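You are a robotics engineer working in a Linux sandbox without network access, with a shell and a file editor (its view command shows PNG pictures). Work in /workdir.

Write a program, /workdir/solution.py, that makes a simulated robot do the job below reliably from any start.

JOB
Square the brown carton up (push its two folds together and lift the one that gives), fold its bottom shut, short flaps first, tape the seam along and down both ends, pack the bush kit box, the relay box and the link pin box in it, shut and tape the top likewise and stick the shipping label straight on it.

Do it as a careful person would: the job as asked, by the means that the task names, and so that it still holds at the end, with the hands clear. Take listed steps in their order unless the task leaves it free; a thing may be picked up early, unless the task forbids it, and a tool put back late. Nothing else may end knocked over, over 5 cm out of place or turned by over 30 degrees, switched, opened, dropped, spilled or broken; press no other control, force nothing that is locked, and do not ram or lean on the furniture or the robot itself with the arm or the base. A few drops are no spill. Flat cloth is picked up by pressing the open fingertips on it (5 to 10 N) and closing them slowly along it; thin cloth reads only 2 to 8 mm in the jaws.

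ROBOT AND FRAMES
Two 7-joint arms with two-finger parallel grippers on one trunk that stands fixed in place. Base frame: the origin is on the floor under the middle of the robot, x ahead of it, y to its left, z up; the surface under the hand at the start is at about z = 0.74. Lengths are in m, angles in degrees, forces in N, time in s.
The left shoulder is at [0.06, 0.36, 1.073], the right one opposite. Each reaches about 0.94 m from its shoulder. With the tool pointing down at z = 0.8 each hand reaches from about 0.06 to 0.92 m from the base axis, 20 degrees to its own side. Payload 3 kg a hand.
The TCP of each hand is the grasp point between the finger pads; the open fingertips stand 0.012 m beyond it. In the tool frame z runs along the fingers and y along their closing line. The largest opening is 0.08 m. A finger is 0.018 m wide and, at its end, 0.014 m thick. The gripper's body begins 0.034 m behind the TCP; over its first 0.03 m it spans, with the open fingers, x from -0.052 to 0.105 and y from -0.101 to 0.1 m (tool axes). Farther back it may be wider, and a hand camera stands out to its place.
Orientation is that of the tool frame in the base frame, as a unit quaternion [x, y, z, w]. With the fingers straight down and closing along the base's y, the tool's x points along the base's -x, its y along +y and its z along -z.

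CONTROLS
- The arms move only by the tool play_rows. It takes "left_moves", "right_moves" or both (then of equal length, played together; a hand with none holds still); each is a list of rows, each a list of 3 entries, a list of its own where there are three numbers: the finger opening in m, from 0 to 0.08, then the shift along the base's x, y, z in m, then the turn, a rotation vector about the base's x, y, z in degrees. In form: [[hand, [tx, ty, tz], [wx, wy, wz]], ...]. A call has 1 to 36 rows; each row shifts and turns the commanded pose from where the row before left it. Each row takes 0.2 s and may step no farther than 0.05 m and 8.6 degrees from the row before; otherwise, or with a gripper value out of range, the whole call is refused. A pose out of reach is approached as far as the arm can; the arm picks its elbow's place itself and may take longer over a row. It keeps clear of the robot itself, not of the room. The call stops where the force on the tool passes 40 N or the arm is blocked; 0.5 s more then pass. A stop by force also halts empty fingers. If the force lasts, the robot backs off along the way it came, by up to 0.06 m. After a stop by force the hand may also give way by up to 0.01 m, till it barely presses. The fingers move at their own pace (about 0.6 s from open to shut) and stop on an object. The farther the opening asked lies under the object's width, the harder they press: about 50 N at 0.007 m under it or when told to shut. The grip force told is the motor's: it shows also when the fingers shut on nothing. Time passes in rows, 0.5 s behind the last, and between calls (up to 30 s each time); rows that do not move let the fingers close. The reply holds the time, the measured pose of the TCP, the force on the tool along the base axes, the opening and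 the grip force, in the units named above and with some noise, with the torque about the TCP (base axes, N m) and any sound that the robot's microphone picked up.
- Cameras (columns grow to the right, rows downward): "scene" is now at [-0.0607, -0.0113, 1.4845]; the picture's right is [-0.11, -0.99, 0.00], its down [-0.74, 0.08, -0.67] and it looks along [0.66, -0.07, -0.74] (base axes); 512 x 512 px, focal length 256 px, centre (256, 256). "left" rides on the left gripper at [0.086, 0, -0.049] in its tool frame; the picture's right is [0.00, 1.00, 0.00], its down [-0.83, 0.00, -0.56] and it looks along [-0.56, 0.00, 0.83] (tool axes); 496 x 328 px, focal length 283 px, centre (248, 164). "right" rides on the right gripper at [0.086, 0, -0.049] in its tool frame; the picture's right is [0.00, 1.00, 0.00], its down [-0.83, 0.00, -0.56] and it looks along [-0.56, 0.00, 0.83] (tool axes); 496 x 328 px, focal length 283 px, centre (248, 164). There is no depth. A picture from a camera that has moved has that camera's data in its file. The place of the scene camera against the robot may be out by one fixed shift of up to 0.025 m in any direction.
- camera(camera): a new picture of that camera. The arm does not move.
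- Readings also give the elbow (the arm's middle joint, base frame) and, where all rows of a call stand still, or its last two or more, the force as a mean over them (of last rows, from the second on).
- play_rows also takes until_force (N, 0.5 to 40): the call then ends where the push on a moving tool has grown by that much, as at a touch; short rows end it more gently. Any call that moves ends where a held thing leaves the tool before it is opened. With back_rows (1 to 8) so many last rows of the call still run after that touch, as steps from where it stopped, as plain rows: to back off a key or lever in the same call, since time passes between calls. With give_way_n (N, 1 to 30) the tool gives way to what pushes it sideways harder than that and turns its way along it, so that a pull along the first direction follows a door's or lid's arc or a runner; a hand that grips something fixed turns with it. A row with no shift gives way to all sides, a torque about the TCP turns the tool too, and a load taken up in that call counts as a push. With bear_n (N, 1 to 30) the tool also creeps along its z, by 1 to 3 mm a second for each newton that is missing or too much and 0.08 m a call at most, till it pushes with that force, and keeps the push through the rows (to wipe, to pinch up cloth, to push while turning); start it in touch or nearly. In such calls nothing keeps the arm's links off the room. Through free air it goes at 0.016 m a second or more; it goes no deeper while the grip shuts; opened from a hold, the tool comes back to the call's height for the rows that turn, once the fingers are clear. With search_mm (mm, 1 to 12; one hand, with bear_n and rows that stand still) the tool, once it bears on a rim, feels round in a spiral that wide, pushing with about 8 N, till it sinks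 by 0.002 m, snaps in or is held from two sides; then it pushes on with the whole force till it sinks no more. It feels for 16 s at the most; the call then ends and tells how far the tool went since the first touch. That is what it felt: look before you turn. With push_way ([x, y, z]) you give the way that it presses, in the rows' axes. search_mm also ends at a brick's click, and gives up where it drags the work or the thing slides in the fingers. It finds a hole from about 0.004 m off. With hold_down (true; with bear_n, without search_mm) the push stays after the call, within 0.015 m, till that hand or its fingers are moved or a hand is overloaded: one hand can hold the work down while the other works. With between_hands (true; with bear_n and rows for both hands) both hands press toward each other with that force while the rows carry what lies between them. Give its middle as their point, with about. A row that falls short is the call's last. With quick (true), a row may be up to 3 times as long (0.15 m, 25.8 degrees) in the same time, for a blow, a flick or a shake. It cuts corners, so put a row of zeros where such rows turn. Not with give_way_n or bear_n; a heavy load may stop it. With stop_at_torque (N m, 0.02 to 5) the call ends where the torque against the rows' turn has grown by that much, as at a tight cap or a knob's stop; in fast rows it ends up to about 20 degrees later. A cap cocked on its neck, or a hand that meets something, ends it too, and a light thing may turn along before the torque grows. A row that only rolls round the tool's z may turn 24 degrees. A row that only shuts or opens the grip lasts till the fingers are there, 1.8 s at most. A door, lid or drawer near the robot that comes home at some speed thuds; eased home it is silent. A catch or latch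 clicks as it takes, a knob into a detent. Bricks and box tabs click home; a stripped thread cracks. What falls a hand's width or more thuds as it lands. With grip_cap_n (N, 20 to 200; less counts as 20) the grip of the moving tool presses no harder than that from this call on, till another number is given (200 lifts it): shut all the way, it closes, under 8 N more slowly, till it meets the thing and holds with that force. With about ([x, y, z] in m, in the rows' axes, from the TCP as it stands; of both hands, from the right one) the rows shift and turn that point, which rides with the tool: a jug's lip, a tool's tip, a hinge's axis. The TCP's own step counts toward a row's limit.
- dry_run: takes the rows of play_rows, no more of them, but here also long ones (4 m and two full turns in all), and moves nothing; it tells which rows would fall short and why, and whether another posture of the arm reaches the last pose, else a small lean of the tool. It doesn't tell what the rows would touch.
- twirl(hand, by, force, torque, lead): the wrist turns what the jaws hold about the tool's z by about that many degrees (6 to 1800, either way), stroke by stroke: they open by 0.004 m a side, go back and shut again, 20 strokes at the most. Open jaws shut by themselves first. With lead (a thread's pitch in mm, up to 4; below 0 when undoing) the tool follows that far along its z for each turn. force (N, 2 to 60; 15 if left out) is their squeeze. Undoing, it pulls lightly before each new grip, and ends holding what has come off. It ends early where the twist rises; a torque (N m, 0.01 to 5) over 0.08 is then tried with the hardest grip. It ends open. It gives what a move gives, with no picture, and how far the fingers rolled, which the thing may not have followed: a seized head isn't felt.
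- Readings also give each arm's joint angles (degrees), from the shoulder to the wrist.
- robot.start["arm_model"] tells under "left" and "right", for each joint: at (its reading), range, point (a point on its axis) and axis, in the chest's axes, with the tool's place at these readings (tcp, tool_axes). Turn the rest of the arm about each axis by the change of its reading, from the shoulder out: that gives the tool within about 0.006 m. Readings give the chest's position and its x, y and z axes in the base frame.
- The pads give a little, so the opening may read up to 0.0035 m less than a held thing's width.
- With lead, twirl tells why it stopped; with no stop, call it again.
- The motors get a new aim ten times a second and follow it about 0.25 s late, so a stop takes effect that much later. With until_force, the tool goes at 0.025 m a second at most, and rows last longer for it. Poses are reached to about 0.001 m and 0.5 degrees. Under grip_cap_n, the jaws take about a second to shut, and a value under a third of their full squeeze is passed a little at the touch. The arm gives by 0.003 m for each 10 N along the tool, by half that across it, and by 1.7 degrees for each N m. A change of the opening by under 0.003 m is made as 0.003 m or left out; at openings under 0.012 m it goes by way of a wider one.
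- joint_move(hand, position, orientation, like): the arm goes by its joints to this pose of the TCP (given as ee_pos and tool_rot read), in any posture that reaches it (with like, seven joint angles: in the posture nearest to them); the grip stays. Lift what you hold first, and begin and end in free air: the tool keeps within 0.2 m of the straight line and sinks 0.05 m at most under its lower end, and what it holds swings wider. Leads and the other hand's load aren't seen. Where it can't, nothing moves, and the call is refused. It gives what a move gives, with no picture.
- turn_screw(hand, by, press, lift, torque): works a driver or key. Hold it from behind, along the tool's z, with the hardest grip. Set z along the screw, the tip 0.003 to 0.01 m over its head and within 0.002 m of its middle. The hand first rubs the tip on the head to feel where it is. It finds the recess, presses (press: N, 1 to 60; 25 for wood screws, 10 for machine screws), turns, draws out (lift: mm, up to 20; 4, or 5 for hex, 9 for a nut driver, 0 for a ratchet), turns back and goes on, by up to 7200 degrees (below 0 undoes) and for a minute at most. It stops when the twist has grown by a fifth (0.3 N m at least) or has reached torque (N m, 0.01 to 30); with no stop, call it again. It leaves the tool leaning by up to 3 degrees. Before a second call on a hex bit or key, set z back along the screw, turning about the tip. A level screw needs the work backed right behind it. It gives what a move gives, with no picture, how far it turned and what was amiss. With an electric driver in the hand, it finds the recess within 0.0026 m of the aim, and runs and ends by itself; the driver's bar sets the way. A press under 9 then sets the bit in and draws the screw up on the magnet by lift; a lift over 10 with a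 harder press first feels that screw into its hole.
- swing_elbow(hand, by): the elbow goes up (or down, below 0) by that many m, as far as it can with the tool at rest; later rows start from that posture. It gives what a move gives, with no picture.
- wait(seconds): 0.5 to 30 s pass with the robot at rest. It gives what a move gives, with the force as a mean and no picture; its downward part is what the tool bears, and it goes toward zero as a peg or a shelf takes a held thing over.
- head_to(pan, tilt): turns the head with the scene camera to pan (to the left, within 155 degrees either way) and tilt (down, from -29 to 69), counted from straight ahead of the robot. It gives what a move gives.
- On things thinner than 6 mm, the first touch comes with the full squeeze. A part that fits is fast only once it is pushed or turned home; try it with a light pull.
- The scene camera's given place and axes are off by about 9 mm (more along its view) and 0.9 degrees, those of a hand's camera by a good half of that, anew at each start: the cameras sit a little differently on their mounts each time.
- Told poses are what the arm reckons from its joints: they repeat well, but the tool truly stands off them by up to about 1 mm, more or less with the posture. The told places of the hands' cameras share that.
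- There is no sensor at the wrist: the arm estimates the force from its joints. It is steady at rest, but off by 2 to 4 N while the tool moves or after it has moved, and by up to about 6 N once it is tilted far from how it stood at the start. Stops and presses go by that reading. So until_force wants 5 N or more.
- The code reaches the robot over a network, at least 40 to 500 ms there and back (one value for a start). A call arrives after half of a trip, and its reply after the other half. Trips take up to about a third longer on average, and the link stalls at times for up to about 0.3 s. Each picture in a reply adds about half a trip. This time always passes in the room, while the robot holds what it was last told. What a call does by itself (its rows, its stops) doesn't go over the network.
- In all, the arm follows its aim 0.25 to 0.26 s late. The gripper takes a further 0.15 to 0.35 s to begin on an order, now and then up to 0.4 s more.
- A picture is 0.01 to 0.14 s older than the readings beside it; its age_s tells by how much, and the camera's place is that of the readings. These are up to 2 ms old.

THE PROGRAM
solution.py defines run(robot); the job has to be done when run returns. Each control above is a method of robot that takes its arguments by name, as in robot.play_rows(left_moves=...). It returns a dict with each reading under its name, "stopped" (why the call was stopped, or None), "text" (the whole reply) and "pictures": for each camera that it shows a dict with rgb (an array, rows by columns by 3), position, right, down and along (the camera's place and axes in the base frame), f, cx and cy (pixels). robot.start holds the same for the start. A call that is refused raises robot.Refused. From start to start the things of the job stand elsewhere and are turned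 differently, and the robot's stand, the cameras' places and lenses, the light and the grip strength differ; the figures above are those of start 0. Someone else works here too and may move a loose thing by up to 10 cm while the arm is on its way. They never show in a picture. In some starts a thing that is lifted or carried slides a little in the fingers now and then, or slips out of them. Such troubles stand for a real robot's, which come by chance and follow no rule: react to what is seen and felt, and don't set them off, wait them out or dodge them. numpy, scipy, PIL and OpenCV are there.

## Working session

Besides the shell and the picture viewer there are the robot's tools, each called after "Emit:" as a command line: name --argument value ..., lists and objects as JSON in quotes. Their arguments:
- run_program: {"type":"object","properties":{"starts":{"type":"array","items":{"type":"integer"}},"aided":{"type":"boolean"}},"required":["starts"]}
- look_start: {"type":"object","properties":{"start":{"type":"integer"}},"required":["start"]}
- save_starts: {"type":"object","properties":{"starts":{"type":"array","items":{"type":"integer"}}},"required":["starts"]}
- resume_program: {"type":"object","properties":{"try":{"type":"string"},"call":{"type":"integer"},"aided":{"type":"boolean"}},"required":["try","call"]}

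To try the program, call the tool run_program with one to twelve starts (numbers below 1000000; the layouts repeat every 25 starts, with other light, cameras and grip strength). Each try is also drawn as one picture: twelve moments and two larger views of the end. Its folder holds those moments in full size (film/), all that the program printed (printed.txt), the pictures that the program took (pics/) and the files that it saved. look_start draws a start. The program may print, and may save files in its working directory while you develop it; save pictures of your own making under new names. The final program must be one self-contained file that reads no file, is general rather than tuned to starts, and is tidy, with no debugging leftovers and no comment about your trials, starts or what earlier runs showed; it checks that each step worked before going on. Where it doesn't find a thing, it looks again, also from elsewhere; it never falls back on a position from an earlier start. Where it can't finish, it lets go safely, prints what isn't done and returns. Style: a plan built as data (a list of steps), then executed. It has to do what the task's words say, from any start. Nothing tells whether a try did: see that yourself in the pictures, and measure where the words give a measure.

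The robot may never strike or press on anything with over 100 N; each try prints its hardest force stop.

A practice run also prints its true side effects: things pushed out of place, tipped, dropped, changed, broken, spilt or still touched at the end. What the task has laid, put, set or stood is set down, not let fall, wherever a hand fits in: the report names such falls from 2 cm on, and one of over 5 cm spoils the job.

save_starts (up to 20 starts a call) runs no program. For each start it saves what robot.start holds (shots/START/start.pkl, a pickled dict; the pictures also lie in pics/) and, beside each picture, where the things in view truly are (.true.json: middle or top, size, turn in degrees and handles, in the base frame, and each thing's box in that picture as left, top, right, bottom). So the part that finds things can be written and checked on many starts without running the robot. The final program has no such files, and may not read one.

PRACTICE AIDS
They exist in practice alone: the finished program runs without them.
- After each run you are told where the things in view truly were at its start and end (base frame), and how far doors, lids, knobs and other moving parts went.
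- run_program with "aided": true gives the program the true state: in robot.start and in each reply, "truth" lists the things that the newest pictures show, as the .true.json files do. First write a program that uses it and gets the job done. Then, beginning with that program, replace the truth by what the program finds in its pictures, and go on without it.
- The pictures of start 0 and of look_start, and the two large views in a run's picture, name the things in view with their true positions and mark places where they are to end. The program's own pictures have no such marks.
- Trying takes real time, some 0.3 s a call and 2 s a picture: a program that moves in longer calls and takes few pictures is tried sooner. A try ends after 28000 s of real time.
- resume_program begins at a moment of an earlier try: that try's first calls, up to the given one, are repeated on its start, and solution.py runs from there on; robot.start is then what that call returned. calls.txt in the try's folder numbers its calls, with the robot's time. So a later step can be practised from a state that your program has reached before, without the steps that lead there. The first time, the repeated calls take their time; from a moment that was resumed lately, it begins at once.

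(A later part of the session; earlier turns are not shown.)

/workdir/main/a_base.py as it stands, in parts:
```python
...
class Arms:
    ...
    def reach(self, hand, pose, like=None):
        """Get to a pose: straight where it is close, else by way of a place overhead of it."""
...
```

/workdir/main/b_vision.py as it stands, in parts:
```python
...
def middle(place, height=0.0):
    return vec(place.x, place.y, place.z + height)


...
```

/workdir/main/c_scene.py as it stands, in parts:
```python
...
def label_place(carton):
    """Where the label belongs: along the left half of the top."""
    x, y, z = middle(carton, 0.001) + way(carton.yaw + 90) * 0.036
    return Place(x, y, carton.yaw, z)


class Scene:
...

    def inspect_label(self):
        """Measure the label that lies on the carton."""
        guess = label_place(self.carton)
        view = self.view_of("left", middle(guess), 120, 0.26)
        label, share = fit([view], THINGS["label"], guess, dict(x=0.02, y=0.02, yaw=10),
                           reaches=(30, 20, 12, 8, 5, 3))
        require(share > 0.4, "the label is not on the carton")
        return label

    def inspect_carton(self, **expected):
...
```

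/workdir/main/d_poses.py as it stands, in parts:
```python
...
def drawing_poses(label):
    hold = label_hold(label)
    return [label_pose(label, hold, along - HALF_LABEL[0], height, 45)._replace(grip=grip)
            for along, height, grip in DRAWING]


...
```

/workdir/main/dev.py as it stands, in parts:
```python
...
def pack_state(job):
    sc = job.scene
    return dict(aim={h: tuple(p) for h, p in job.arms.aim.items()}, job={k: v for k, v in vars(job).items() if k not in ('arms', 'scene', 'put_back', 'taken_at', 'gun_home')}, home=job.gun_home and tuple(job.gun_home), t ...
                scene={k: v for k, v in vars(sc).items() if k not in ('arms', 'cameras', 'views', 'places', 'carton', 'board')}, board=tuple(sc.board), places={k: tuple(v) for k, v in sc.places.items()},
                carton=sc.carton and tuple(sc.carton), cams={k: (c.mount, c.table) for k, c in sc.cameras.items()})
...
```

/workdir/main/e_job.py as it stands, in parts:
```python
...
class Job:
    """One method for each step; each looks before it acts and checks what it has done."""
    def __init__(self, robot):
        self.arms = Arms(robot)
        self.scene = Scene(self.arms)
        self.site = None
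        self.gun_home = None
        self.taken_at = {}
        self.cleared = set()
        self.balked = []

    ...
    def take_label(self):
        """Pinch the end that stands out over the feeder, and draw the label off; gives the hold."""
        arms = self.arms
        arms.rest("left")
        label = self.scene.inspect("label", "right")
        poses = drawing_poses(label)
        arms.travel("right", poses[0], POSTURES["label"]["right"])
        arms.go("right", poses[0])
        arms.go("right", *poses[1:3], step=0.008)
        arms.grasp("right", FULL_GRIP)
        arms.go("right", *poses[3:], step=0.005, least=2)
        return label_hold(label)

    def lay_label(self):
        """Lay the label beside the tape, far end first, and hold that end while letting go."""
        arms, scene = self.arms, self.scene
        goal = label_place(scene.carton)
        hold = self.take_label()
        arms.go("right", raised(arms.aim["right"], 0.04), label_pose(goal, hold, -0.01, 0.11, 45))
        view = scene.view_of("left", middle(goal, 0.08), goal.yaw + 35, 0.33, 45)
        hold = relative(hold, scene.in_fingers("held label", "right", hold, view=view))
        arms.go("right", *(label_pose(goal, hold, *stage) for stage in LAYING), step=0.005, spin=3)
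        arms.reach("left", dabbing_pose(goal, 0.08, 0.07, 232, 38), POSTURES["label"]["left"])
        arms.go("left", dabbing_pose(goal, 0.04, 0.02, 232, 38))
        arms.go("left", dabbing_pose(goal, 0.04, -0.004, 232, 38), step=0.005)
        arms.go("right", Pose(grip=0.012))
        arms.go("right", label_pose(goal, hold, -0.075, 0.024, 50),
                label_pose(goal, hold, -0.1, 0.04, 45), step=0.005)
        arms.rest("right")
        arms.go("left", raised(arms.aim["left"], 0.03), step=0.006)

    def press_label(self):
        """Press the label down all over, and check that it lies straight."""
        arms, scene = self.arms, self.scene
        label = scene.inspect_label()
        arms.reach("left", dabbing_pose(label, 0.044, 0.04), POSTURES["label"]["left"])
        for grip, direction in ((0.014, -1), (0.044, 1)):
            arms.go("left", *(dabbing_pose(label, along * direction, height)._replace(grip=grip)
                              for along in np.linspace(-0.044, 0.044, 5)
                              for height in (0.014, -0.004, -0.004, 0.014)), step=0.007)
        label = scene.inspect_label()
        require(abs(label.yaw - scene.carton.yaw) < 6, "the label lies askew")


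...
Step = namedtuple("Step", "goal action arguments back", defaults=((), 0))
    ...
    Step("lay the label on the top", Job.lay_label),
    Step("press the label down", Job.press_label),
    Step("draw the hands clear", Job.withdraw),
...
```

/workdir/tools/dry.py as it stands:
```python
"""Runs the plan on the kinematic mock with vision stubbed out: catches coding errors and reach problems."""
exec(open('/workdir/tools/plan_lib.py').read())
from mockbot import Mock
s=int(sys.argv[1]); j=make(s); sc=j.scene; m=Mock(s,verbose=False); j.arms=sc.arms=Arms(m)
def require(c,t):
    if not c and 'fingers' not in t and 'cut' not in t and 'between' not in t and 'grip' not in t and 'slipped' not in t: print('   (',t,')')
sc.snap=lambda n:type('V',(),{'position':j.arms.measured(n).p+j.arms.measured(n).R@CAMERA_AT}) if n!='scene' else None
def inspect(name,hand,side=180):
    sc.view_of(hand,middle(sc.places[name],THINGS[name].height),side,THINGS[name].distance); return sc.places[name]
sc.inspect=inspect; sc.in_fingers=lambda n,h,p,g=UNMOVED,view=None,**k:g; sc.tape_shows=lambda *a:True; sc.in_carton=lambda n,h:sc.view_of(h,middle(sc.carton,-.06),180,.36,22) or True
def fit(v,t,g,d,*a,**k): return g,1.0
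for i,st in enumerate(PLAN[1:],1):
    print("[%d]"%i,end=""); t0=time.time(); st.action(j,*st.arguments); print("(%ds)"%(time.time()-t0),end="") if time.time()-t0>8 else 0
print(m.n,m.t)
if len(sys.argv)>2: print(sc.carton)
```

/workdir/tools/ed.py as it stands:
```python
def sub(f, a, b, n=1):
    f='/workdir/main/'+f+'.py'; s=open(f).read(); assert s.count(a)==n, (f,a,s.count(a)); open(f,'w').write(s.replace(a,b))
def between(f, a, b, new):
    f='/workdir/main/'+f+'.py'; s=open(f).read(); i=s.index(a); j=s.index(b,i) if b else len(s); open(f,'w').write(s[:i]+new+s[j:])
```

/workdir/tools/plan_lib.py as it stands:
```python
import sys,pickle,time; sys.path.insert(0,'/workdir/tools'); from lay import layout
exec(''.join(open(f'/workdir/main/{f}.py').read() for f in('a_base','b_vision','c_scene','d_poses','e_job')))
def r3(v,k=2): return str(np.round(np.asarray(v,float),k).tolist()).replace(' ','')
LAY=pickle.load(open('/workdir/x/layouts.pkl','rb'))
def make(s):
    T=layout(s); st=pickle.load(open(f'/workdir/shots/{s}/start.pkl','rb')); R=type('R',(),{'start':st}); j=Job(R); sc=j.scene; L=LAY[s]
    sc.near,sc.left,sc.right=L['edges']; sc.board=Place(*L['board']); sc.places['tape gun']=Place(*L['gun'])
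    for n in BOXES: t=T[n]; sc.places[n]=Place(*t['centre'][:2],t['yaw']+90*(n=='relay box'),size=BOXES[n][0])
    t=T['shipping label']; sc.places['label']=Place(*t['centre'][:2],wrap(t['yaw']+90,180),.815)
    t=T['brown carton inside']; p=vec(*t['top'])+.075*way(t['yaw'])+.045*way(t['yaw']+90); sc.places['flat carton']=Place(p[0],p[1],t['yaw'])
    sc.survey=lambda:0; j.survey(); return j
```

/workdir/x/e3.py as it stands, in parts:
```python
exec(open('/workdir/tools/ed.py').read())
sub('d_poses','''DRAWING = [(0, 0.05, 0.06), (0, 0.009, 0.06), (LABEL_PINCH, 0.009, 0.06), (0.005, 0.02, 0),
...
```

```bash
cd /workdir; python - <<'E'
exec(open('tools/ed.py').read())
sub('e_job','''        self.gun_home = None
''','''        self.gun_home = None
        self.label_home = None
''')
sub('e_job','''        label = self.scene.inspect("label", "right")
        poses = drawing_poses(label)
''','''        label = self.scene.inspect("label", "right")
        self.label_home = self.label_home or label
        require(np.linalg.norm(middle(label) - middle(self.label_home)) < 0.03,
                "the label is no longer on the feeder")
        poses = drawing_poses(label)
''')
sub('e_job','''        goal = label_place(scene.carton)
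        hold = self.take_label()
''','''        if self.label_home and scene.label_on_carton():
            return
        goal = label_place(scene.carton)
        hold = self.take_label()
''')
sub('e_job','''        label = scene.inspect_label()
        arms.reach(''','''        label = scene.label_on_carton()
        require(label, "the label is not on the carton")
        arms.reach(''')
sub('e_job','''        label = scene.inspect_label()
        require(abs(label.yaw - scene.carton.yaw) < 6, "the label lies askew")''','''        label = scene.label_on_carton()
        require(label and abs(label.yaw - scene.carton.yaw) < 6, "the label lies askew")''')
sub('e_job','Step("press the label down", Job.press_label),','Step("press the label down", Job.press_label, back=1),')
sub('c_scene','''    def inspect_label(self):
        """Measure the label that lies on the carton."""''','''    def label_on_carton(self):
        """The label's place on the carton's top, or None if it is not there."""''')
sub('c_scene','''        require(share > 0.4, "the label is not on the carton")
        return label
''','''        return label if share > 0.4 else None
''')
sub('dev',"'taken_at', 'gun_home')}","'taken_at', 'gun_home', 'label_home')}")
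E
tools/B tries=8; timeout 500 python tools/dry.py 11 2>&1 | tail -12
```

```text
Traceback (most recent call last):
  File "/workdir/tools/dry.py", line 10, in <module>
    sc.inspect=inspect; sc.in_fingers=lambda n,h,p,g=UNMOVED,view=None,**k:g; sc.tape_shows=lambda *a:True; sc.in_carton=lambda n,h:sc.view_of(h,middle(sc.carton,-.06),180,.36,22) or True
                                                     ^^^^^^^
NameError: name 'UNMOVED' is not defined
```

```bash
cd /workdir; sed -i 's/lambda n,h,p,g=UNMOVED,view=None,\*\*k:g/lambda n,h,p,size=None,view=None:Place(0,0,0,0,0,size)/; s/sc.inspect_label/sc.label_on_carton/' tools/dry.py; grep -c label_on_carton tools/dry.py; timeout 500 python tools/dry.py 11 2>&1 | tail -12 | cut -c1-200
```

```text
0
256 l m 3 e0 z1.01 [32,28,-5,95,3,57,115]  <<<
257 l m 3 e0 z0.93 [33,35,-6,98,5,47,114]  <<<
258 l m 4 e0 z0.82 [37,47,-10,95,12,39,110]  <<<
[17][18][19][20][21]321 r m47 e0 z0.87 [8,52,15,81,48,66,-124] gap -0.028 hand/hand <<<
322 l m50 e0 z0.90 [16,20,10,121,58,22,-2] r m49 e0 z0.89 [8,44,16,83,48,70,-119] gap -0.026 hand/hand <<<
323 l m52 e0 z0.99 [18,5,4,119,40,36,19] r m57 e0 z0.98 [7,33,16,77,47,81,-107] gap -0.030 hand/hand <<<
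[22][23][24][25]428 l m60 e0 z0.96 [4,38,12,89,36,59,-110] gap -0.014 hand/hand <<<
429 l m60 e0 z0.91 [5,38,14,97,40,51,-114] gap -0.037 hand/hand <<<
430 l m58 e0 z0.89 [5,41,14,97,40,49,-115] gap -0.036 hand/hand <<<
431 r m63 e0 z0.89 [17,35,12,106,82,45,7] gap -0.032 flange/hand <<<
432 r m50 e0 z0.88 [12,24,16,124,99,46,-17] gap -0.029 flange/hand <<<
[26][27]450 1059.2000000000544
```

Emit:
run_program --starts '[35,36,39,41,42,47,49,25,29,33]' --aided true

```text
start 35: the program ran to its end; ended at 1090 s after 501 calls; force stops 0; side effects: none; picture: runs/094_start35/film.png
truly, at the start (base frame, m): bush kit box middle [0.65, -0.236, 0.758], turned -101.0 degrees; brown carton inside top [0.669, 0.137, 0.818], turned -101.0 degrees; relay box middle [0.551, 0.264, 0.758], turned -89.0 degrees; link pin box middle [0.85, 0.27, 0.755], turned -7.0 degrees; shipping label middle [0.884, -0.195, 0.815], turned -68.0 degrees; brown carton right bottom flap middle [0.596, -0.038, 0.744], turned to -0.0 degrees (shut 90.0, open 0.0); brown carton right wall middle [0.679, -0.054, 0.744], turned to 2.0 degrees (shut 90.0, open 0.0); brown carton back bottom flap middle [0.598, -0.003, 0.751], turned to 0.0 degrees (shut 90.0, open 0.0); brown carton back wall middle [0.685, -0.019, 0.751], turned to 178.0 degrees (shut 90.0, open 0.0); brown carton right top flap middle [0.763, -0.069, 0.744], turned to -0.0 degrees (shut 90.0, open 0.0); brown carton left bottom flap middle [0.636, 0.178, 0.748], turned to 0.0 degrees (shut 90.0, open 0.0); brown carton back top flap middle [0.773, -0.035, 0.751], turned to 0.0 degrees (shut 90.0, open 0.0); brown carton front bottom flap middle [0.625, 0.145, 0.742], turned to 0.0 degrees (shut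 90.0, open 0.0); label feeder middle [0.908, -0.185, 0.777], turned -68.0 degrees; red tape gun middle [0.717, 0.443, 0.769], turned 4.0 degrees; brown carton left wall middle [0.719, 0.163, 0.748], turned to 2.0 degrees (shut 90.0, open 0.0)
truly, at the end (base frame, m): brown carton middle [0.694, -0.037, 0.792], turned -155.0 degrees; shipping label middle [0.639, 0.062, 0.845], turned -65.0 degrees; red tape gun middle [0.717, 0.443, 0.769], turned 5.0 degrees
truly, parts that move: brown carton right bottom flap turns from 90 (shut) to 0 (open) degrees: -0 at the start, -0 to 93.5 on the way, 89.7 at the end; brown carton right wall turns from 90 (shut) to 0 (open) degrees: 2 at the start, 2 to 121.2 on the way, 87.8 at the end; brown carton back bottom flap turns from 90 (shut) to 0 (open) degrees: 0 at the start, -1.4 to 90.3 on the way, 90 at the end; brown carton back wall turns from 90 (shut) to 0 (open) degrees: 178 at the start, 58.8 to 178 on the way, 92.2 at the end; brown carton right top flap turns from 90 (shut) to 0 (open) degrees: -0 at the start, -0 to 95.4 on the way, 89.9 at the end; brown carton left bottom flap turns from 90 (shut) to 0 (open) degrees: 0 at the start, -0.1 to 95.4 on the way, 89.7 at the end; brown carton back top flap turns from 90 (shut) to 0 (open) degrees: 0 at the start, -45.5 to 90.3 on the way, 90.2 at the end; brown carton front bottom flap turns from 90 (shut) to 0 (open) degrees: 0 at the start, -1.5 to 90.3 on the way, 90 at the end

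start 36: the program ran to its end; ended at 1323 s after 745 calls; force stops 0; side effects: none; picture: runs/094_start36/film.png
truly, at the start (base frame, m): brown carton middle [0.736, 0.005, 0.742], turned -102.0 degrees; bush kit box middle [0.699, -0.332, 0.758], turned -84.0 degrees; brown carton inside top [0.692, 0.015, 0.818], turned -102.0 degrees; relay box middle [0.581, 0.205, 0.758], turned 148.0 degrees; link pin box middle [0.75, 0.209, 0.755], turned -11.0 degrees; shipping label middle [0.881, -0.242, 0.815], turned -116.0 degrees; brown carton right bottom flap middle [0.613, -0.158, 0.744], turned to -0.0 degrees (shut 90.0, open 0.0); brown carton back bottom flap middle [0.617, -0.122, 0.751], turned to 0.0 degrees (shut 90.0, open 0.0); brown carton right wall middle [0.696, -0.176, 0.744], turned to 2.0 degrees (shut 90.0, open 0.0); brown carton back wall middle [0.704, -0.141, 0.751], turned to 178.0 degrees (shut 90.0, open 0.0); red tape gun middle [0.742, 0.353, 0.769], turned -4.0 degrees; brown carton left bottom flap middle [0.66, 0.058, 0.748], turned to 0.0 degrees (shut 90.0, open 0.0); brown carton front bottom flap middle [0.649, 0.024, 0.742], turned to 0.0 degrees (shut 90.0, open 0.0); brown carton back top flap middle [0.791, -0.16, 0.751], turned to 0.0 degrees (shut 90.0, open 0.0); brown carton left wall middle [0.743, 0.039, 0.748], turned to 2.0 degrees (shut 90.0, open 0.0); label feeder middle [0.904, -0.253, 0.777], turned -116.0 degrees
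truly, at the end (base frame, m): brown carton middle [0.656, -0.063, 0.792], turned -156.0 degrees; shipping label middle [0.646, -0.169, 0.74], turned 58.0 degrees; brown carton right top flap middle [0.557, -0.022, 0.839], turned to 90.0 degrees (shut 90.0, open 0.0); brown carton front top flap middle [0.641, -0.028, 0.843], turned to 90.3 degrees (shut 90.0, open 0.0); brown carton right wall middle [0.522, -0.037, 0.792], turned to 89.6 degrees (shut 90.0, open 0.0); brown carton back top flap middle [0.609, 0.043, 0.843], turned to 90.3 degrees (shut 90.0, open 0.0); brown carton left top flap middle [0.692, 0.037, 0.839], turned to 89.9 degrees (shut 90.0, open 0.0); brown carton back wall middle [0.594, 0.078, 0.792], turned to 90.4 degrees (shut 90.0, open 0.0); brown carton left wall middle [0.727, 0.053, 0.792], turned to 89.6 degrees (shut 90.0, open 0.0); label feeder middle [0.904, -0.253, 0.777], turned -116.0 degrees; red tape gun middle [0.74, 0.353, 0.769], turned -3.0 degrees
truly, parts that move: brown carton right bottom flap turns from 90 (shut) to 0 (open) degrees: -0 at the start, -0 to 93 on the way, 89.7 at the end; brown carton back bottom flap turns from 90 (shut) to 0 (open) degrees: 0 at the start, -0.9 to 90.3 on the way, 90 at the end; brown carton right wall turns from 90 (shut) to 0 (open) degrees: 2 at the start, 2 to 98.9 on the way, 89.6 at the end; brown carton back wall turns from 90 (shut) to 0 (open) degrees: 178 at the start, 45 to 178 on the way, 90.4 at the end; brown carton left bottom flap turns from 90 (shut) to 0 (open) degrees: 0 at the start, 0 to 95 on the way, 89.7 at the end; brown carton front bottom flap turns from 90 (shut) to 0 (open) degrees: 0 at the start, 0 to 90.3 on the way, 90 at the end; brown carton back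 top flap turns from 90 (shut) to 0 (open) degrees: 0 at the start, -46.1 to 90.3 on the way, 90.3 at the end; brown carton left wall turns from 90 (shut) to 0 (open) degrees: 2 at the start, 2 to 135 on the way, 89.6 at the end

start 39: the program ran to its end; ended at 679 s after 347 calls; force stops 0; side effects: none; picture: runs/094_start39/film.png
truly, at the start (base frame, m): brown carton middle [0.709, 0.093, 0.742], turned -94.0 degrees; bush kit box middle [0.631, -0.22, 0.758], turned 0.0 degrees; brown carton inside top [0.665, 0.096, 0.818], turned -94.0 degrees; relay box middle [0.64, 0.273, 0.758], turned -93.0 degrees; link pin box middle [0.842, 0.286, 0.755], turned -177.0 degrees; shipping label middle [0.748, -0.279, 0.815], turned -71.0 degrees; brown carton left bottom flap middle [0.627, 0.134, 0.748], turned to 0.0 degrees (shut 90.0, open 0.0); brown carton front bottom flap middle [0.62, 0.099, 0.742], turned to 0.0 degrees (shut 90.0, open 0.0); brown carton right bottom flap middle [0.611, -0.085, 0.744], turned to -0.0 degrees (shut 90.0, open 0.0); brown carton left wall middle [0.712, 0.128, 0.748], turned to 2.0 degrees (shut 90.0, open 0.0); brown carton back bottom flap middle [0.61, -0.05, 0.751], turned to 0.0 degrees (shut 90.0, open 0.0); label feeder middle [0.772, -0.27, 0.777], turned -71.0 degrees; brown carton back wall middle [0.698, -0.056, 0.751], turned to 178.0 degrees (shut 90.0, open 0.0); brown carton left top flap middle [0.796, 0.122, 0.748], turned to 0.0 degrees (shut 90.0, open 0.0); brown carton back top flap middle [0.787, -0.063, 0.751], turned to 0.0 degrees (shut 90.0, open 0.0); brown carton front top flap middle [0.798, 0.087, 0.742], turned to 0.0 degrees (shut 90.0, open 0.0)
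truly, at the end (base frame, m): brown carton middle [0.629, 0.187, 0.792], turned 1.0 degrees; bush kit box middle [0.719, -0.532, 0.758], turned 94.0 degrees; brown carton inside top [0.63, 0.11, 0.748], turned 1.0 degrees; relay box middle [0.631, 0.059, 0.762], turned -179.0 degrees; link pin box middle [0.76, 0.644, 0.755], turned 90.0 degrees; shipping label middle [0.748, -0.279, 0.815], turned -71.0 degrees; brown carton front top flap middle [0.628, 0.214, 0.87], turned to -46.0 degrees (shut 90.0, open 0.0); brown carton back top flap middle [0.63, 0.006, 0.87], turned to -45.7 degrees (shut 90.0, open 0.0); brown carton left top flap middle [0.517, 0.108, 0.877], turned to 0.0 degrees (shut 90.0, open 0.0); brown carton back wall middle [0.629, 0.033, 0.792], turned to 89.4 degrees (shut 90.0, open 0.0); brown carton right top flap middle [0.741, 0.112, 0.877], turned to -0.0 degrees (shut 90.0, open 0.0); brown carton left wall middle [0.517, 0.108, 0.792], turned to 90.6 degrees (shut 90.0, open 0.0); brown carton left bottom flap middle [0.555, 0.108, 0.746], turned to 89.9 degrees (shut 90.0, open 0.0); brown carton back bottom flap middle [0.629, 0.071, 0.742], turned to 90.2 degrees (shut 90.0, open 0.0); brown carton front bottom flap middle [0.629, 0.148, 0.742], turned to 90.2 degrees (shut 90.0, open 0.0); brown carton right wall middle [0.741, 0.111, 0.792], turned to 90.6 degrees (shut 90.0, open 0.0)
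truly, parts that move: brown carton left bottom flap turns from 90 (shut) to 0 (open) degrees: 0 at the start, 0 to 94.9 on the way, 89.9 at the end; brown carton front bottom flap turns from 90 (shut) to 0 (open) degrees: 0 at the start, 0 to 90.3 on the way, 90.2 at the end; brown carton right bottom flap turns from 90 (shut) to 0 (open) degrees: -0 at the start, -0 to 93.7 on the way, 89.9 at the end; brown carton left wall turns from 90 (shut) to 0 (open) degrees: 2 at the start, 2 to 135 on the way, 90.6 at the end; brown carton back bottom flap turns from 90 (shut) to 0 (open) degrees: 0 at the start, -0.5 to 90.3 on the way, 90.2 at the end; brown carton back wall turns from 90 (shut) to 0 (open) degrees: 178 at the start, 45 to 178 on the way, 89.4 at the end; brown carton left top flap turns from 90 (shut) to 0 (open) degrees: 0 at the start, 0 to 0 on the way, 0 at the end; brown carton back top flap turns from 90 (shut) to 0 (open) degrees: 0 at the start, -45.7 to 3.2 on the way, -45.7 at the end

start 41: the program ran to its end; ended at 400 s after 199 calls; force stops 0; side effects: none; picture: runs/094_start41/film.png
truly, at the start (base frame, m): brown carton middle [0.719, 0.031, 0.742], turned -96.0 degrees; bush kit box middle [0.735, -0.394, 0.758], turned -83.0 degrees; brown carton inside top [0.675, 0.036, 0.818], turned -96.0 degrees; relay box middle [0.577, 0.172, 0.758], turned 173.0 degrees; link pin box middle [0.806, 0.227, 0.755], turned -13.0 degrees; shipping label middle [0.84, -0.272, 0.815], turned -110.0 degrees; brown carton left bottom flap middle [0.638, 0.075, 0.748], turned to 0.0 degrees (shut 90.0, open 0.0); brown carton left wall middle [0.723, 0.066, 0.748], turned to 2.0 degrees (shut 90.0, open 0.0);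 brown carton front bottom flap middle [0.631, 0.041, 0.742], turned to 0.0 degrees (shut 90.0, open 0.0); brown carton back bottom flap middle [0.614, -0.108, 0.751], turned to 0.0 degrees (shut 90.0, open 0.0); red tape gun middle [0.768, 0.39, 0.769], turned -10.0 degrees; brown carton left top flap middle [0.807, 0.057, 0.748], turned to 0.0 degrees (shut 90.0, open 0.0); brown carton back wall middle [0.703, -0.118, 0.751], turned to 178.0 degrees (shut 90.0, open 0.0); brown carton front top flap middle [0.807, 0.021, 0.742], turned to 0.0 degrees (shut 90.0, open 0.0); brown carton back top flap middle [0.791, -0.128, 0.751], turned to 0.0 degrees (shut 90.0, open 0.0); label feeder middle [0.864, -0.281, 0.777], turned -110.0 degrees
truly, at the end (base frame, m): brown carton middle [0.66, 0.041, 0.865], turned -87.0 degrees; bush kit box middle [0.66, -0.51, 0.758], turned -90.0 degrees; brown carton inside top [0.737, 0.045, 0.91], turned -87.0 degrees; relay box middle [0.66, 0.569, 0.758], turned -180.0 degrees; link pin box middle [0.759, 0.588, 0.755], turned -90.0 degrees; shipping label middle [0.84, -0.272, 0.815], turned -110.0 degrees; brown carton right bottom flap middle [0.739, -0.027, 0.914], turned to 87.4 degrees (shut 90.0, open 0.0); brown carton front bottom flap middle [0.68, 0.042, 0.948], turned to 32.6 degrees (shut 90.0, open 0.0); brown carton left bottom flap middle [0.734, 0.121, 0.918], turned to 82.4 degrees (shut 90.0, open 0.0); brown carton back bottom flap middle [0.814, 0.052, 0.955], turned to -1.2 degrees (shut 90.0, open 0.0); brown carton right wall middle [0.742, -0.065, 0.866], turned to 91.6 degrees (shut 90.0, open 0.0); brown carton left wall middle [0.732, 0.159, 0.866], turned to 91.6 degrees (shut 90.0, open 0.0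); brown carton back wall middle [0.814, 0.052, 0.866], turned to 88.4 degrees (shut 90.0, open 0.0); label feeder middle [0.864, -0.281, 0.777], turned -110.0 degrees; brown carton right top flap middle [0.743, -0.065, 0.781], turned to -0.2 degrees (shut 90.0, open 0.0); brown carton left top flap middle [0.733, 0.159, 0.781], turned to -0.1 degrees (shut 90.0, open 0.0)
truly, parts that move: brown carton left bottom flap turns from 90 (shut) to 0 (open) degrees: 0 at the start, 0 to 94.2 on the way, 82.4 at the end; brown carton left wall turns from 90 (shut) to 0 (open) degrees: 2 at the start, 2 to 135 on the way, 91.6 at the end; brown carton front bottom flap turns from 90 (shut) to 0 (open) degrees: 0 at the start, -1.5 to 64.9 on the way, 32.6 at the end; brown carton back bottom flap turns from 90 (shut) to 0 (open) degrees: 0 at the start, -1.5 to 0.1 on the way, -1.2 at the end; brown carton left top flap turns from 90 (shut) to 0 (open) degrees: 0 at the start, -0.1 to 0.1 on the way, -0.1 at the end; brown carton back wall turns from 90 (shut) to 0 (open) degrees: 178 at the start, 45 to 178 on the way, 88.4 at the end; brown carton front top flap turns from 90 (shut) to 0 (open) degrees: 0 at the start, -19.8 to 0.9 on the way, -12 at the end; brown carton back top flap turns from 90 (shut) to 0 (open) degrees: 0 at the start, 0 to 1.3 on the way, 1.3 at the end

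start 42: the program ran to its end; ended at 1060 s after 522 calls; force stops 0; side effects: none; picture: runs/094_start42/film.png
truly, at the start (base frame, m): brown carton middle [0.716, 0.057, 0.742], turned -90.0 degrees; bush kit box middle [0.608, -0.267, 0.758], turned -138.0 degrees; brown carton inside top [0.671, 0.057, 0.818], turned -90.0 degrees; relay box middle [0.615, 0.211, 0.758], turned -13.0 degrees; link pin box middle [0.726, 0.241, 0.755], turned 6.0 degrees; shipping label middle [0.842, -0.3, 0.815], turned -104.0 degrees; brown carton right bottom flap middle [0.63, -0.128, 0.744], turned to -0.0 degrees (shut 90.0, open 0.0); brown carton back bottom flap middle [0.626, -0.093, 0.751], turned to 0.0 degrees (shut 90.0, open 0.0); brown carton back wall middle [0.715, -0.093, 0.751], turned to 178.0 degrees (shut 90.0, open 0.0); red tape gun middle [0.729, 0.367, 0.769], turned -3.0 degrees; label feeder middle [0.868, -0.306, 0.777], turned -104.0 degrees; brown carton back top flap middle [0.804, -0.094, 0.751], turned to 0.0 degrees (shut 90.0, open 0.0); brown carton left bottom flap middle [0.631, 0.092, 0.748], turned to 0.0 degrees (shut 90.0, open 0.0); brown carton left wall middle [0.716, 0.092, 0.748], turned to 2.0 degrees (shut 90.0, open 0.0); brown carton front bottom flap middle [0.627, 0.057, 0.742], turned to 0.0 degrees (shut 90.0, open 0.0); brown carton left top flap middle [0.801, 0.091, 0.748], turned to 0.0 degrees (shut 90.0, open 0.0)
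truly, at the end (base frame, m): brown carton middle [0.66, -0.066, 0.792], turned -154.0 degrees; shipping label middle [0.608, 0.033, 0.845], turned -64.0 degrees; red tape gun middle [0.73, 0.369, 0.769], turned -2.0 degrees
truly, parts that move: brown carton right bottom flap turns from 90 (shut) to 0 (open) degrees: -0 at the start, -0 to 93.9 on the way, 89.7 at the end; brown carton back bottom flap turns from 90 (shut) to 0 (open) degrees: 0 at the start, -0.5 to 90.3 on the way, 90 at the end; brown carton back wall turns from 90 (shut) to 0 (open) degrees: 178 at the start, 45 to 178 on the way, 89.3 at the end; brown carton back top flap turns from 90 (shut) to 0 (open) degrees: 0 at the start, -45.8 to 90.3 on the way, 90.2 at the end; brown carton left bottom flap turns from 90 (shut) to 0 (open) degrees: 0 at the start, 0 to 94.5 on the way, 89.7 at the end; brown carton left wall turns from 90 (shut) to 0 (open) degrees: 2 at the start, 2 to 135 on the way, 90.7 at the end; brown carton front bottom flap turns from 90 (shut) to 0 (open) degrees: 0 at the start, 0 to 90.3 on the way, 90 at the end; brown carton left top flap turns from 90 (shut) to 0 (open) degrees: 0 at the start, -0.5 to 94.6 on the way, 89.9 at the end

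start 47: the program ran to its end; ended at 1388 s after 847 calls; force stops 0; side effects: none; picture: runs/094_start47/film.png
truly, at the start (base frame, m): brown carton middle [0.683, -0.033, 0.742], turned -81.0 degrees; bush kit box middle [0.716, -0.427, 0.758], turned -54.0 degrees; brown carton inside top [0.639, -0.04, 0.818], turned -81.0 degrees; relay box middle [0.602, 0.194, 0.758], turned -74.0 degrees; link pin box middle [0.824, 0.216, 0.755], turned 179.0 degrees; shipping label middle [0.878, -0.311, 0.815], turned -116.0 degrees; brown carton back bottom flap middle [0.618, -0.195, 0.751], turned to 0.0 degrees (shut 90.0, open 0.0); brown carton back wall middle [0.706, -0.181, 0.751], turned to 178.0 degrees (shut 90.0, open 0.0); brown carton left wall middle [0.677, 0.002, 0.748], turned to 2.0 degrees (shut 90.0, open 0.0); brown carton left bottom flap middle [0.593, -0.012, 0.748], turned to 0.0 degrees (shut 90.0, open 0.0); brown carton left top flap middle [0.761, 0.015, 0.748], turned to 0.0 degrees (shut 90.0, open 0.0); brown carton front bottom flap middle [0.595, -0.047, 0.742], turned to 0.0 degrees (shut 90.0, open 0.0); brown carton front top flap middle [0.771, -0.019, 0.742], turned to 0.0 degrees (shut 90.0, open 0.0); brown carton back top flap middle [0.794, -0.167, 0.751], turned to 0.0 degrees (shut 90.0, open 0.0); red tape gun middle [0.73, 0.364, 0.769], turned 13.0 degrees; label feeder middle [0.902, -0.322, 0.777], turned -116.0 degrees
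truly, at the end (base frame, m): brown carton middle [0.669, -0.035, 0.792], turned -154.0 degrees; relay box middle [0.608, 0.078, 0.761], turned 28.0 degrees; link pin box middle [0.643, 0.018, 0.794], turned -63.0 degrees; shipping label middle [0.878, -0.311, 0.815], turned -116.0 degrees; brown carton back top flap middle [0.615, 0.083, 0.873], turned to 38.6 degrees (shut 90.0, open 0.0); brown carton front top flap middle [0.659, -0.014, 0.873], turned to 38.0 degrees (shut 90.0, open 0.0); brown carton right top flap middle [0.571, 0.001, 0.841], turned to 87.2 degrees (shut 90.0, open 0.0); brown carton back wall middle [0.605, 0.104, 0.792], turned to 88.9 degrees (shut 90.0, open 0.0); brown carton left top flap middle [0.703, 0.067, 0.841], turned to 87.2 degrees (shut 90.0, open 0.0); brown carton right wall middle [0.536, -0.014, 0.792], turned to 91.1 degrees (shut 90.0, open 0.0); brown carton left wall middle [0.737, 0.083, 0.792], turned to 91.1 degrees (shut 90.0, open 0.0); red tape gun middle [0.744, 0.277, 0.786], turned 1.0 degrees; brown carton left bottom flap middle [0.703, 0.067, 0.745], turned to 89.7 degrees (shut 90.0, open 0.0)
truly, parts that move: brown carton back bottom flap turns from 90 (shut) to 0 (open) degrees: 0 at the start, -1.5 to 90.3 on the way, 90 at the end; brown carton back wall turns from 90 (shut) to 0 (open) degrees: 178 at the start, 45 to 178 on the way, 88.9 at the end; brown carton left wall turns from 90 (shut) to 0 (open) degrees: 2 at the start, 2 to 135 on the way, 91.1 at the end; brown carton left bottom flap turns from 90 (shut) to 0 (open) degrees: 0 at the start, 0 to 95.7 on the way, 89.7 at the end; brown carton left top flap turns from 90 (shut) to 0 (open) degrees: 0 at the start, 0 to 95.2 on the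 way, 87.2 at the end; brown carton front bottom flap turns from 90 (shut) to 0 (open) degrees: 0 at the start, -1.5 to 90.3 on the way, 90 at the end; brown carton front top flap turns from 90 (shut) to 0 (open) degrees: 0 at the start, -45.9 to 87.8 on the way, 38 at the end; brown carton back top flap turns from 90 (shut) to 0 (open) degrees: 0 at the start, -46.5 to 79.5 on the way, 38.6 at the end

start 49: the program ran to its end; ended at 1130 s after 519 calls; force stops 0; side effects: none; picture: runs/094_start49/film.png
truly, at the start (base frame, m): brown carton middle [0.715, 0.127, 0.742], turned -86.0 degrees; bush kit box middle [0.618, -0.25, 0.758], turned 80.0 degrees; brown carton inside top [0.67, 0.124, 0.818], turned -86.0 degrees; relay box middle [0.608, 0.338, 0.758], turned -81.0 degrees; link pin box middle [0.822, 0.313, 0.755], turned 155.0 degrees; shipping label middle [0.866, -0.168, 0.815], turned -117.0 degrees; red tape gun middle [0.739, 0.459, 0.769], turned 2.0 degrees; brown carton back bottom flap middle [0.636, -0.028, 0.751], turned to 0.0 degrees (shut 90.0, open 0.0); brown carton left bottom flap middle [0.628, 0.157, 0.748], turned to 0.0 degrees (shut 90.0, open 0.0); brown carton left wall middle [0.713, 0.162, 0.748], turned to 2.0 degrees (shut 90.0, open 0.0); brown carton back wall middle [0.724, -0.023, 0.751], turned to 178.0 degrees (shut 90.0, open 0.0); brown carton front bottom flap middle [0.626, 0.121, 0.742], turned to 0.0 degrees (shut 90.0, open 0.0); brown carton left top flap middle [0.797, 0.167, 0.748], turned to 0.0 degrees (shut 90.0, open 0.0); brown carton back top flap middle [0.813, -0.017, 0.751], turned to 0.0 degrees (shut 90.0, open 0.0); label feeder middle [0.889, -0.179, 0.777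], turned -117.0 degrees; brown carton front top flap middle [0.803, 0.133, 0.742], turned to 0.0 degrees (shut 90.0, open 0.0)
truly, at the end (base frame, m): brown carton middle [0.691, -0.037, 0.792], turned -154.0 degrees; shipping label middle [0.639, 0.062, 0.845], turned -65.0 degrees; red tape gun middle [0.74, 0.458, 0.769], turned 2.0 degrees
truly, parts that move: brown carton back bottom flap turns from 90 (shut) to 0 (open) degrees: 0 at the start, -1.5 to 90.3 on the way, 90 at the end; brown carton left bottom flap turns from 90 (shut) to 0 (open) degrees: 0 at the start, 0 to 94.7 on the way, 89.7 at the end; brown carton left wall turns from 90 (shut) to 0 (open) degrees: 2 at the start, 2 to 135 on the way, 91.2 at the end; brown carton back wall turns from 90 (shut) to 0 (open) degrees: 178 at the start, 45 to 178 on the way, 88.8 at the end; brown carton front bottom flap turns from 90 (shut) to 0 (open) degrees: 0 at the start, -1.5 to 90.3 on the way, 90 at the end; brown carton left top flap turns from 90 (shut) to 0 (open) degrees: 0 at the start, 0 to 95.3 on the way, 89.9 at the end; brown carton back top flap turns from 90 (shut) to 0 (open) degrees: 0 at the start, -45.9 to 90.3 on the way, 90.2 at the end; brown carton front top flap turns from 90 (shut) to 0 (open) degrees: 0 at the start, -46 to 90.3 on the way, 90.2 at the end

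start 25: the program ran to its end; ended at 1175 s after 540 calls; force stops 0; side effects: none; picture: runs/094_start25/film.png
truly, at the start (base frame, m): bush kit box middle [0.807, -0.333, 0.758], turned 5.0 degrees; brown carton inside top [0.671, 0.071, 0.818], turned -97.0 degrees; relay box middle [0.65, 0.245, 0.758], turned -128.0 degrees; link pin box middle [0.824, 0.265, 0.755], turned -10.0 degrees; shipping label middle [0.933, -0.275, 0.815], turned -71.0 degrees; brown carton left bottom flap middle [0.635, 0.111, 0.748], turned to 0.0 degrees (shut 90.0, open 0.0); brown carton front bottom flap middle [0.627, 0.076, 0.742], turned to 0.0 degrees (shut 90.0, open 0.0); brown carton left wall middle [0.719, 0.101, 0.748], turned to 2.0 degrees (shut 90.0, open 0.0); brown carton back bottom flap middle [0.609, -0.072, 0.751], turned to 0.0 degrees (shut 90.0, open 0.0); brown carton left top flap middle [0.804, 0.09, 0.748], turned to 0.0 degrees (shut 90.0, open 0.0); brown carton front top flap middle [0.803, 0.055, 0.742], turned to 0.0 degrees (shut 90.0, open 0.0); brown carton back wall middle [0.697, -0.083, 0.751], turned to 178.0 degrees (shut 90.0, open 0.0)
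truly, at the end (base frame, m): brown carton middle [0.71, 0.033, 0.792], turned -155.0 degrees; shipping label middle [0.66, 0.132, 0.845], turned -65.0 degrees; brown carton back top flap middle [0.662, 0.138, 0.843], turned to 90.2 degrees (shut 90.0, open 0.0); brown carton back wall middle [0.645, 0.172, 0.792], turned to 89.6 degrees (shut 90.0, open 0.0)
truly, parts that move: brown carton left bottom flap turns from 90 (shut) to 0 (open) degrees: 0 at the start, 0 to 94.6 on the way, 89.7 at the end; brown carton front bottom flap turns from 90 (shut) to 0 (open) degrees: 0 at the start, 0 to 90.3 on the way, 90 at the end; brown carton left wall turns from 90 (shut) to 0 (open) degrees: 2 at the start, 2 to 135 on the way, 90.4 at the end; brown carton back bottom flap turns from 90 (shut) to 0 (open) degrees: 0 at the start, -0.4 to 90.3 on the way, 90 at the end; brown carton left top flap turns from 90 (shut) to 0 (open) degrees: 0 at the start, -1.4 to 94.9 on the way, 89.9 at the end; brown carton front top flap turns from 90 (shut) to 0 (open) degrees: 0 at the start, -46.4 to 90.3 on the way, 90.2 at the end; brown carton back wall turns from 90 (shut) to 0 (open) degrees: 178 at the start, 45 to 178 on the way, 89.6 at the end; brown carton back top flap turns from 90 (shut) to 0 (open) degrees: 0 at the start, -44.7 to 90.3 on the way, 90.2 at the end

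start 29: the program ran to its end; ended at 1171 s after 531 calls; force stops 0; side effects: none; picture: runs/094_start29/film.png
truly, at the start (base frame, m): bush kit box middle [0.668, -0.238, 0.758], turned -120.0 degrees; brown carton inside top [0.695, 0.127, 0.818], turned -90.0 degrees; relay box middle [0.574, 0.24, 0.758], turned 89.0 degrees; link pin box middle [0.898, 0.127, 0.755], turned 98.0 degrees; shipping label middle [0.8, -0.292, 0.815], turned -70.0 degrees; brown carton left bottom flap middle [0.655, 0.162, 0.748], turned to 0.0 degrees (shut 90.0, open 0.0); brown carton front bottom flap middle [0.651, 0.127, 0.742], turned to 0.0 degrees (shut 90.0, open 0.0); brown carton left wall middle [0.739, 0.163, 0.748], turned to 2.0 degrees (shut 90.0, open 0.0); brown carton right bottom flap middle [0.656, -0.058, 0.744], turned to -0.0 degrees (shut 90.0, open 0.0); label feeder middle [0.824, -0.284, 0.777], turned -70.0 degrees; brown carton back bottom flap middle [0.652, -0.023, 0.751], turned to 0.0 degrees (shut 90.0, open 0.0); brown carton back wall middle [0.741, -0.022, 0.751], turned to 178.0 degrees (shut 90.0, open 0.0); brown carton left top flap middle [0.824, 0.163, 0.748], turned to 0.0 degrees (shut 90.0, open 0.0); brown carton back top flap middle [0.829, -0.022, 0.751], turned to 0.0 degrees (shut 90.0, open 0.0); red tape gun middle [0.783, 0.401, 0.769], turned -6.0 degrees; brown carton front top flap middle [0.829, 0.128, 0.742], turned to 0.0 degrees (shut 90.0, open 0.0)
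truly, at the end (base frame, m): brown carton middle [0.69, -0.036, 0.792], turned -155.0 degrees; shipping label middle [0.641, 0.063, 0.845], turned -66.0 degrees
truly, parts that move: brown carton left bottom flap turns from 90 (shut) to 0 (open) degrees: 0 at the start, 0 to 95.2 on the way, 89.7 at the end; brown carton front bottom flap turns from 90 (shut) to 0 (open) degrees: 0 at the start, -1.5 to 90.3 on the way, 90 at the end; brown carton left wall turns from 90 (shut) to 0 (open) degrees: 2 at the start, 2 to 135 on the way, 91.1 at the end; brown carton right bottom flap turns from 90 (shut) to 0 (open) degrees: -0 at the start, -0 to 93.3 on the way, 89.7 at the end; brown carton back bottom flap turns from 90 (shut) to 0 (open) degrees: 0 at the start, -1.5 to 90.3 on the way, 90 at the end; brown carton back wall turns from 90 (shut) to 0 (open) degrees: 178 at the start, 45 to 178 on the way, 88.9 at the end; brown carton left top flap turns from 90 (shut) to 0 (open) degrees: 0 at the start, -0.9 to 94.7 on the way, 89.9 at the end; brown carton back top flap turns from 90 (shut) to 0 (open) degrees: 0 at the start, -45.9 to 90.3 on the way, 90.2 at the end

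start 33: the program ran to its end; ended at 1176 s after 497 calls; force stops 0; side effects: none; picture: runs/094_start33/film.png
truly, at the start (base frame, m): brown carton middle [0.709, -0.05, 0.742], turned -91.0 degrees; bush kit box middle [0.67, -0.483, 0.758], turned 71.0 degrees; brown carton inside top [0.664, -0.05, 0.818], turned -91.0 degrees; relay box middle [0.59, 0.121, 0.758], turned -84.0 degrees; link pin box middle [0.777, 0.156, 0.755], turned -8.0 degrees; shipping label middle [0.802, -0.402, 0.815], turned -112.0 degrees; brown carton left bottom flap middle [0.624, -0.014, 0.748], turned to 0.0 degrees (shut 90.0, open 0.0); brown carton front bottom flap middle [0.62, -0.049, 0.742], turned to 0.0 degrees (shut 90.0, open 0.0); brown carton left wall middle [0.709, -0.015, 0.748], turned to 2.0 degrees (shut 90.0, open 0.0); red tape gun middle [0.709, 0.283, 0.769], turned 10.0 degrees; brown carton left top flap middle [0.794, -0.017, 0.748], turned to 0.0 degrees (shut 90.0, open 0.0); brown carton front top flap middle [0.797, -0.052, 0.742], turned to 0.0 degrees (shut 90.0, open 0.0); brown carton back bottom flap middle [0.617, -0.199, 0.751], turned to 0.0 degrees (shut 90.0, open 0.0); brown carton back wall middle [0.706, -0.2, 0.751], turned to 178.0 degrees (shut 90.0, open 0.0)
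truly, at the end (base frame, m): brown carton middle [0.659, -0.087, 0.792], turned -154.0 degrees; shipping label middle [0.605, 0.012, 0.845], turned -64.0 degrees; red tape gun middle [0.711, 0.283, 0.769], turned 10.0 degrees
truly, parts that move: brown carton left bottom flap turns from 90 (shut) to 0 (open) degrees: 0 at the start, 0 to 94.8 on the way, 89.7 at the end; brown carton front bottom flap turns from 90 (shut) to 0 (open) degrees: 0 at the start, 0 to 90.3 on the way, 90 at the end; brown carton left wall turns from 90 (shut) to 0 (open) degrees: 2 at the start, 2 to 135 on the way, 91.2 at the end; brown carton left top flap turns from 90 (shut) to 0 (open) degrees: 0 at the start, -1.8 to 95.8 on the way, 89.9 at the end; brown carton front top flap turns from 90 (shut) to 0 (open) degrees: 0 at the start, -45.7 to 90.3 on the way, 90.2 at the end; brown carton back bottom flap turns from 90 (shut) to 0 (open) degrees: 0 at the start, -0.4 to 90.3 on the way, 90 at the end; brown carton back wall turns from 90 (shut) to 0 (open) degrees: 178 at the start, 45 to 178 on the way, 88.8 at the end; brown carton right bottom flap turns from 90 (shut) to 0 (open) degrees: -0 at the start, -0 to 93.8 on the way, 89.7 at the end
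```

```bash
cd /workdir; for s in 35 36 39 41 42 47 49 25 29 33; do echo == $s; grep -E "TROUBLE|STOP|REFUSED|FAR|thud|GAVE|DONE|held label|Traceback|Error" runs/094_start$s/log.txt | cut -c1-130 | head -11; done
```

```text
== 35
   held held label [2.5,0.3,0.5] [0.4,-1.0] q0.85
DONE
== 36
   TROUBLE #48 the relay box is not in the fingers @ clear_boxes:1540,set_aside:1523
   #89 STOP stopped in row 4 (left hand): the held thing left the tool; the commanded pose is now the  [-3,-1,1] [0,0,-1]
   TROUBLE #89 stopped in row 4 (left hand): the held thing left the tool; the commanded pose is now the measured one @ clear_boxe
   held held label [17.7,-16.0,1.3] [-35.8,-3.6] q0.76
   TROUBLE #533 the label is not on the carton @ press_label:1953,require:21
   TROUBLE #573 the label cannot be made out @ lay_label:1935,take_label:1917
   TROUBLE #616 the label cannot be made out @ lay_label:1935,take_label:1917
   TROUBLE #659 the label cannot be made out @ lay_label:1935,take_label:1917
   TROUBLE #702 the label cannot be made out @ lay_label:1935,take_label:1917
   TROUBLE #745 the label cannot be made out @ lay_label:1935,take_label:1917
== 39
   #310 STOP stopped in row 4 (right hand): the held thing left the tool; the commanded pose is now the [2,0,-1] [2,0,0]
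   TROUBLE #310 stopped in row 4 (right hand): the held thing left the tool; the commanded pose is now the measured one @ pack:187
   TROUBLE #337 the fingers met something @ pack:1869,pick_up:1331
    try: print('GAVE UP' if execute(job, [wrapped(i, s) for i, s in enumerate(PLAN)]) else 'DONE')
_pickle.PicklingError: Can't pickle <class '<run_path>.Pose'>: import of module '<run_path>' failed
== 41
   #73 STOP stopped in row 7 (left hand): the held thing left the tool; the commanded pose is now the  [0,-1,1] [1,1,0]
   TROUBLE #73 stopped in row 7 (left hand): the held thing left the tool; the commanded pose is now the measured one @ clear_boxe
   #146 STOP stopped in row 12 (right hand): the held thing left the tool; the commanded pose is now th [1,1,8] [1,-2,7]
   TROUBLE #146 stopped in row 12 (right hand): the held thing left the tool; the commanded pose is now the measured one @ fold_sh
   TROUBLE #159 no upright flap is within reach @ swivel:1619,require:21
   TROUBLE #167 no upright flap is within reach @ swivel:1619,require:21
   TROUBLE #175 no upright flap is within reach @ swivel:1619,require:21
   TROUBLE #183 no upright flap is within reach @ swivel:1619,require:21
   TROUBLE #191 no upright flap is within reach @ swivel:1619,require:21
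   TROUBLE #199 no upright flap is within reach @ swivel:1619,require:21
== 42
   held held label [9.4,0.7,1.2] [0.7,-1.3] q0.84
DONE
== 47
   #401 heard thud
   #401 STOP stopped in row 4 (left hand): the held thing left the tool; the commanded pose is now the  [-1,-2,1] [0,0,0]
   TROUBLE #401 stopped in row 4 (left hand): the held thing left the tool; the commanded pose is now the measured one @ tape:1728
   TROUBLE #492 the tape gun cannot be made out @ tape:1728,take_gun:1697
   TROUBLE #571 the tape gun cannot be made out @ tape:1728,take_gun:1697
   TROUBLE #660 the tape gun cannot be made out @ tape:1728,take_gun:1697
   TROUBLE #749 the tape gun cannot be made out @ tape:1728,take_gun:1697
   TROUBLE #838 the tape gun cannot be made out @ tape:1728,take_gun:1697
GAVE UP
== 49
   held held label [2.1,1.4,0.6] [0.3,-0.9] q0.86
DONE
== 25
   #292 STOP stopped in row 4 (right hand): the held thing left the tool; the commanded pose is now the [0,1,1] [-1,2,1]
   TROUBLE #292 stopped in row 4 (right hand): the held thing left the tool; the commanded pose is now the measured one @ pack:187
   held held label [1.7,1.4,0.5] [-0.2,-1.0] q0.84
DONE
== 29
   #85 STOP stopped in row 4 (left hand): the held thing left the tool; the commanded pose is now the  [-1,1,0] [1,-1,1]
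   TROUBLE #85 stopped in row 4 (left hand): the held thing left the tool; the commanded pose is now the measured one @ clear_boxe
   held held label [2.3,-2.6,1.2] [1.0,-1.5] q0.83
DONE
== 33
   held held label [2.3,0.9,0.8] [0.4,-1.2] q0.87
DONE
```

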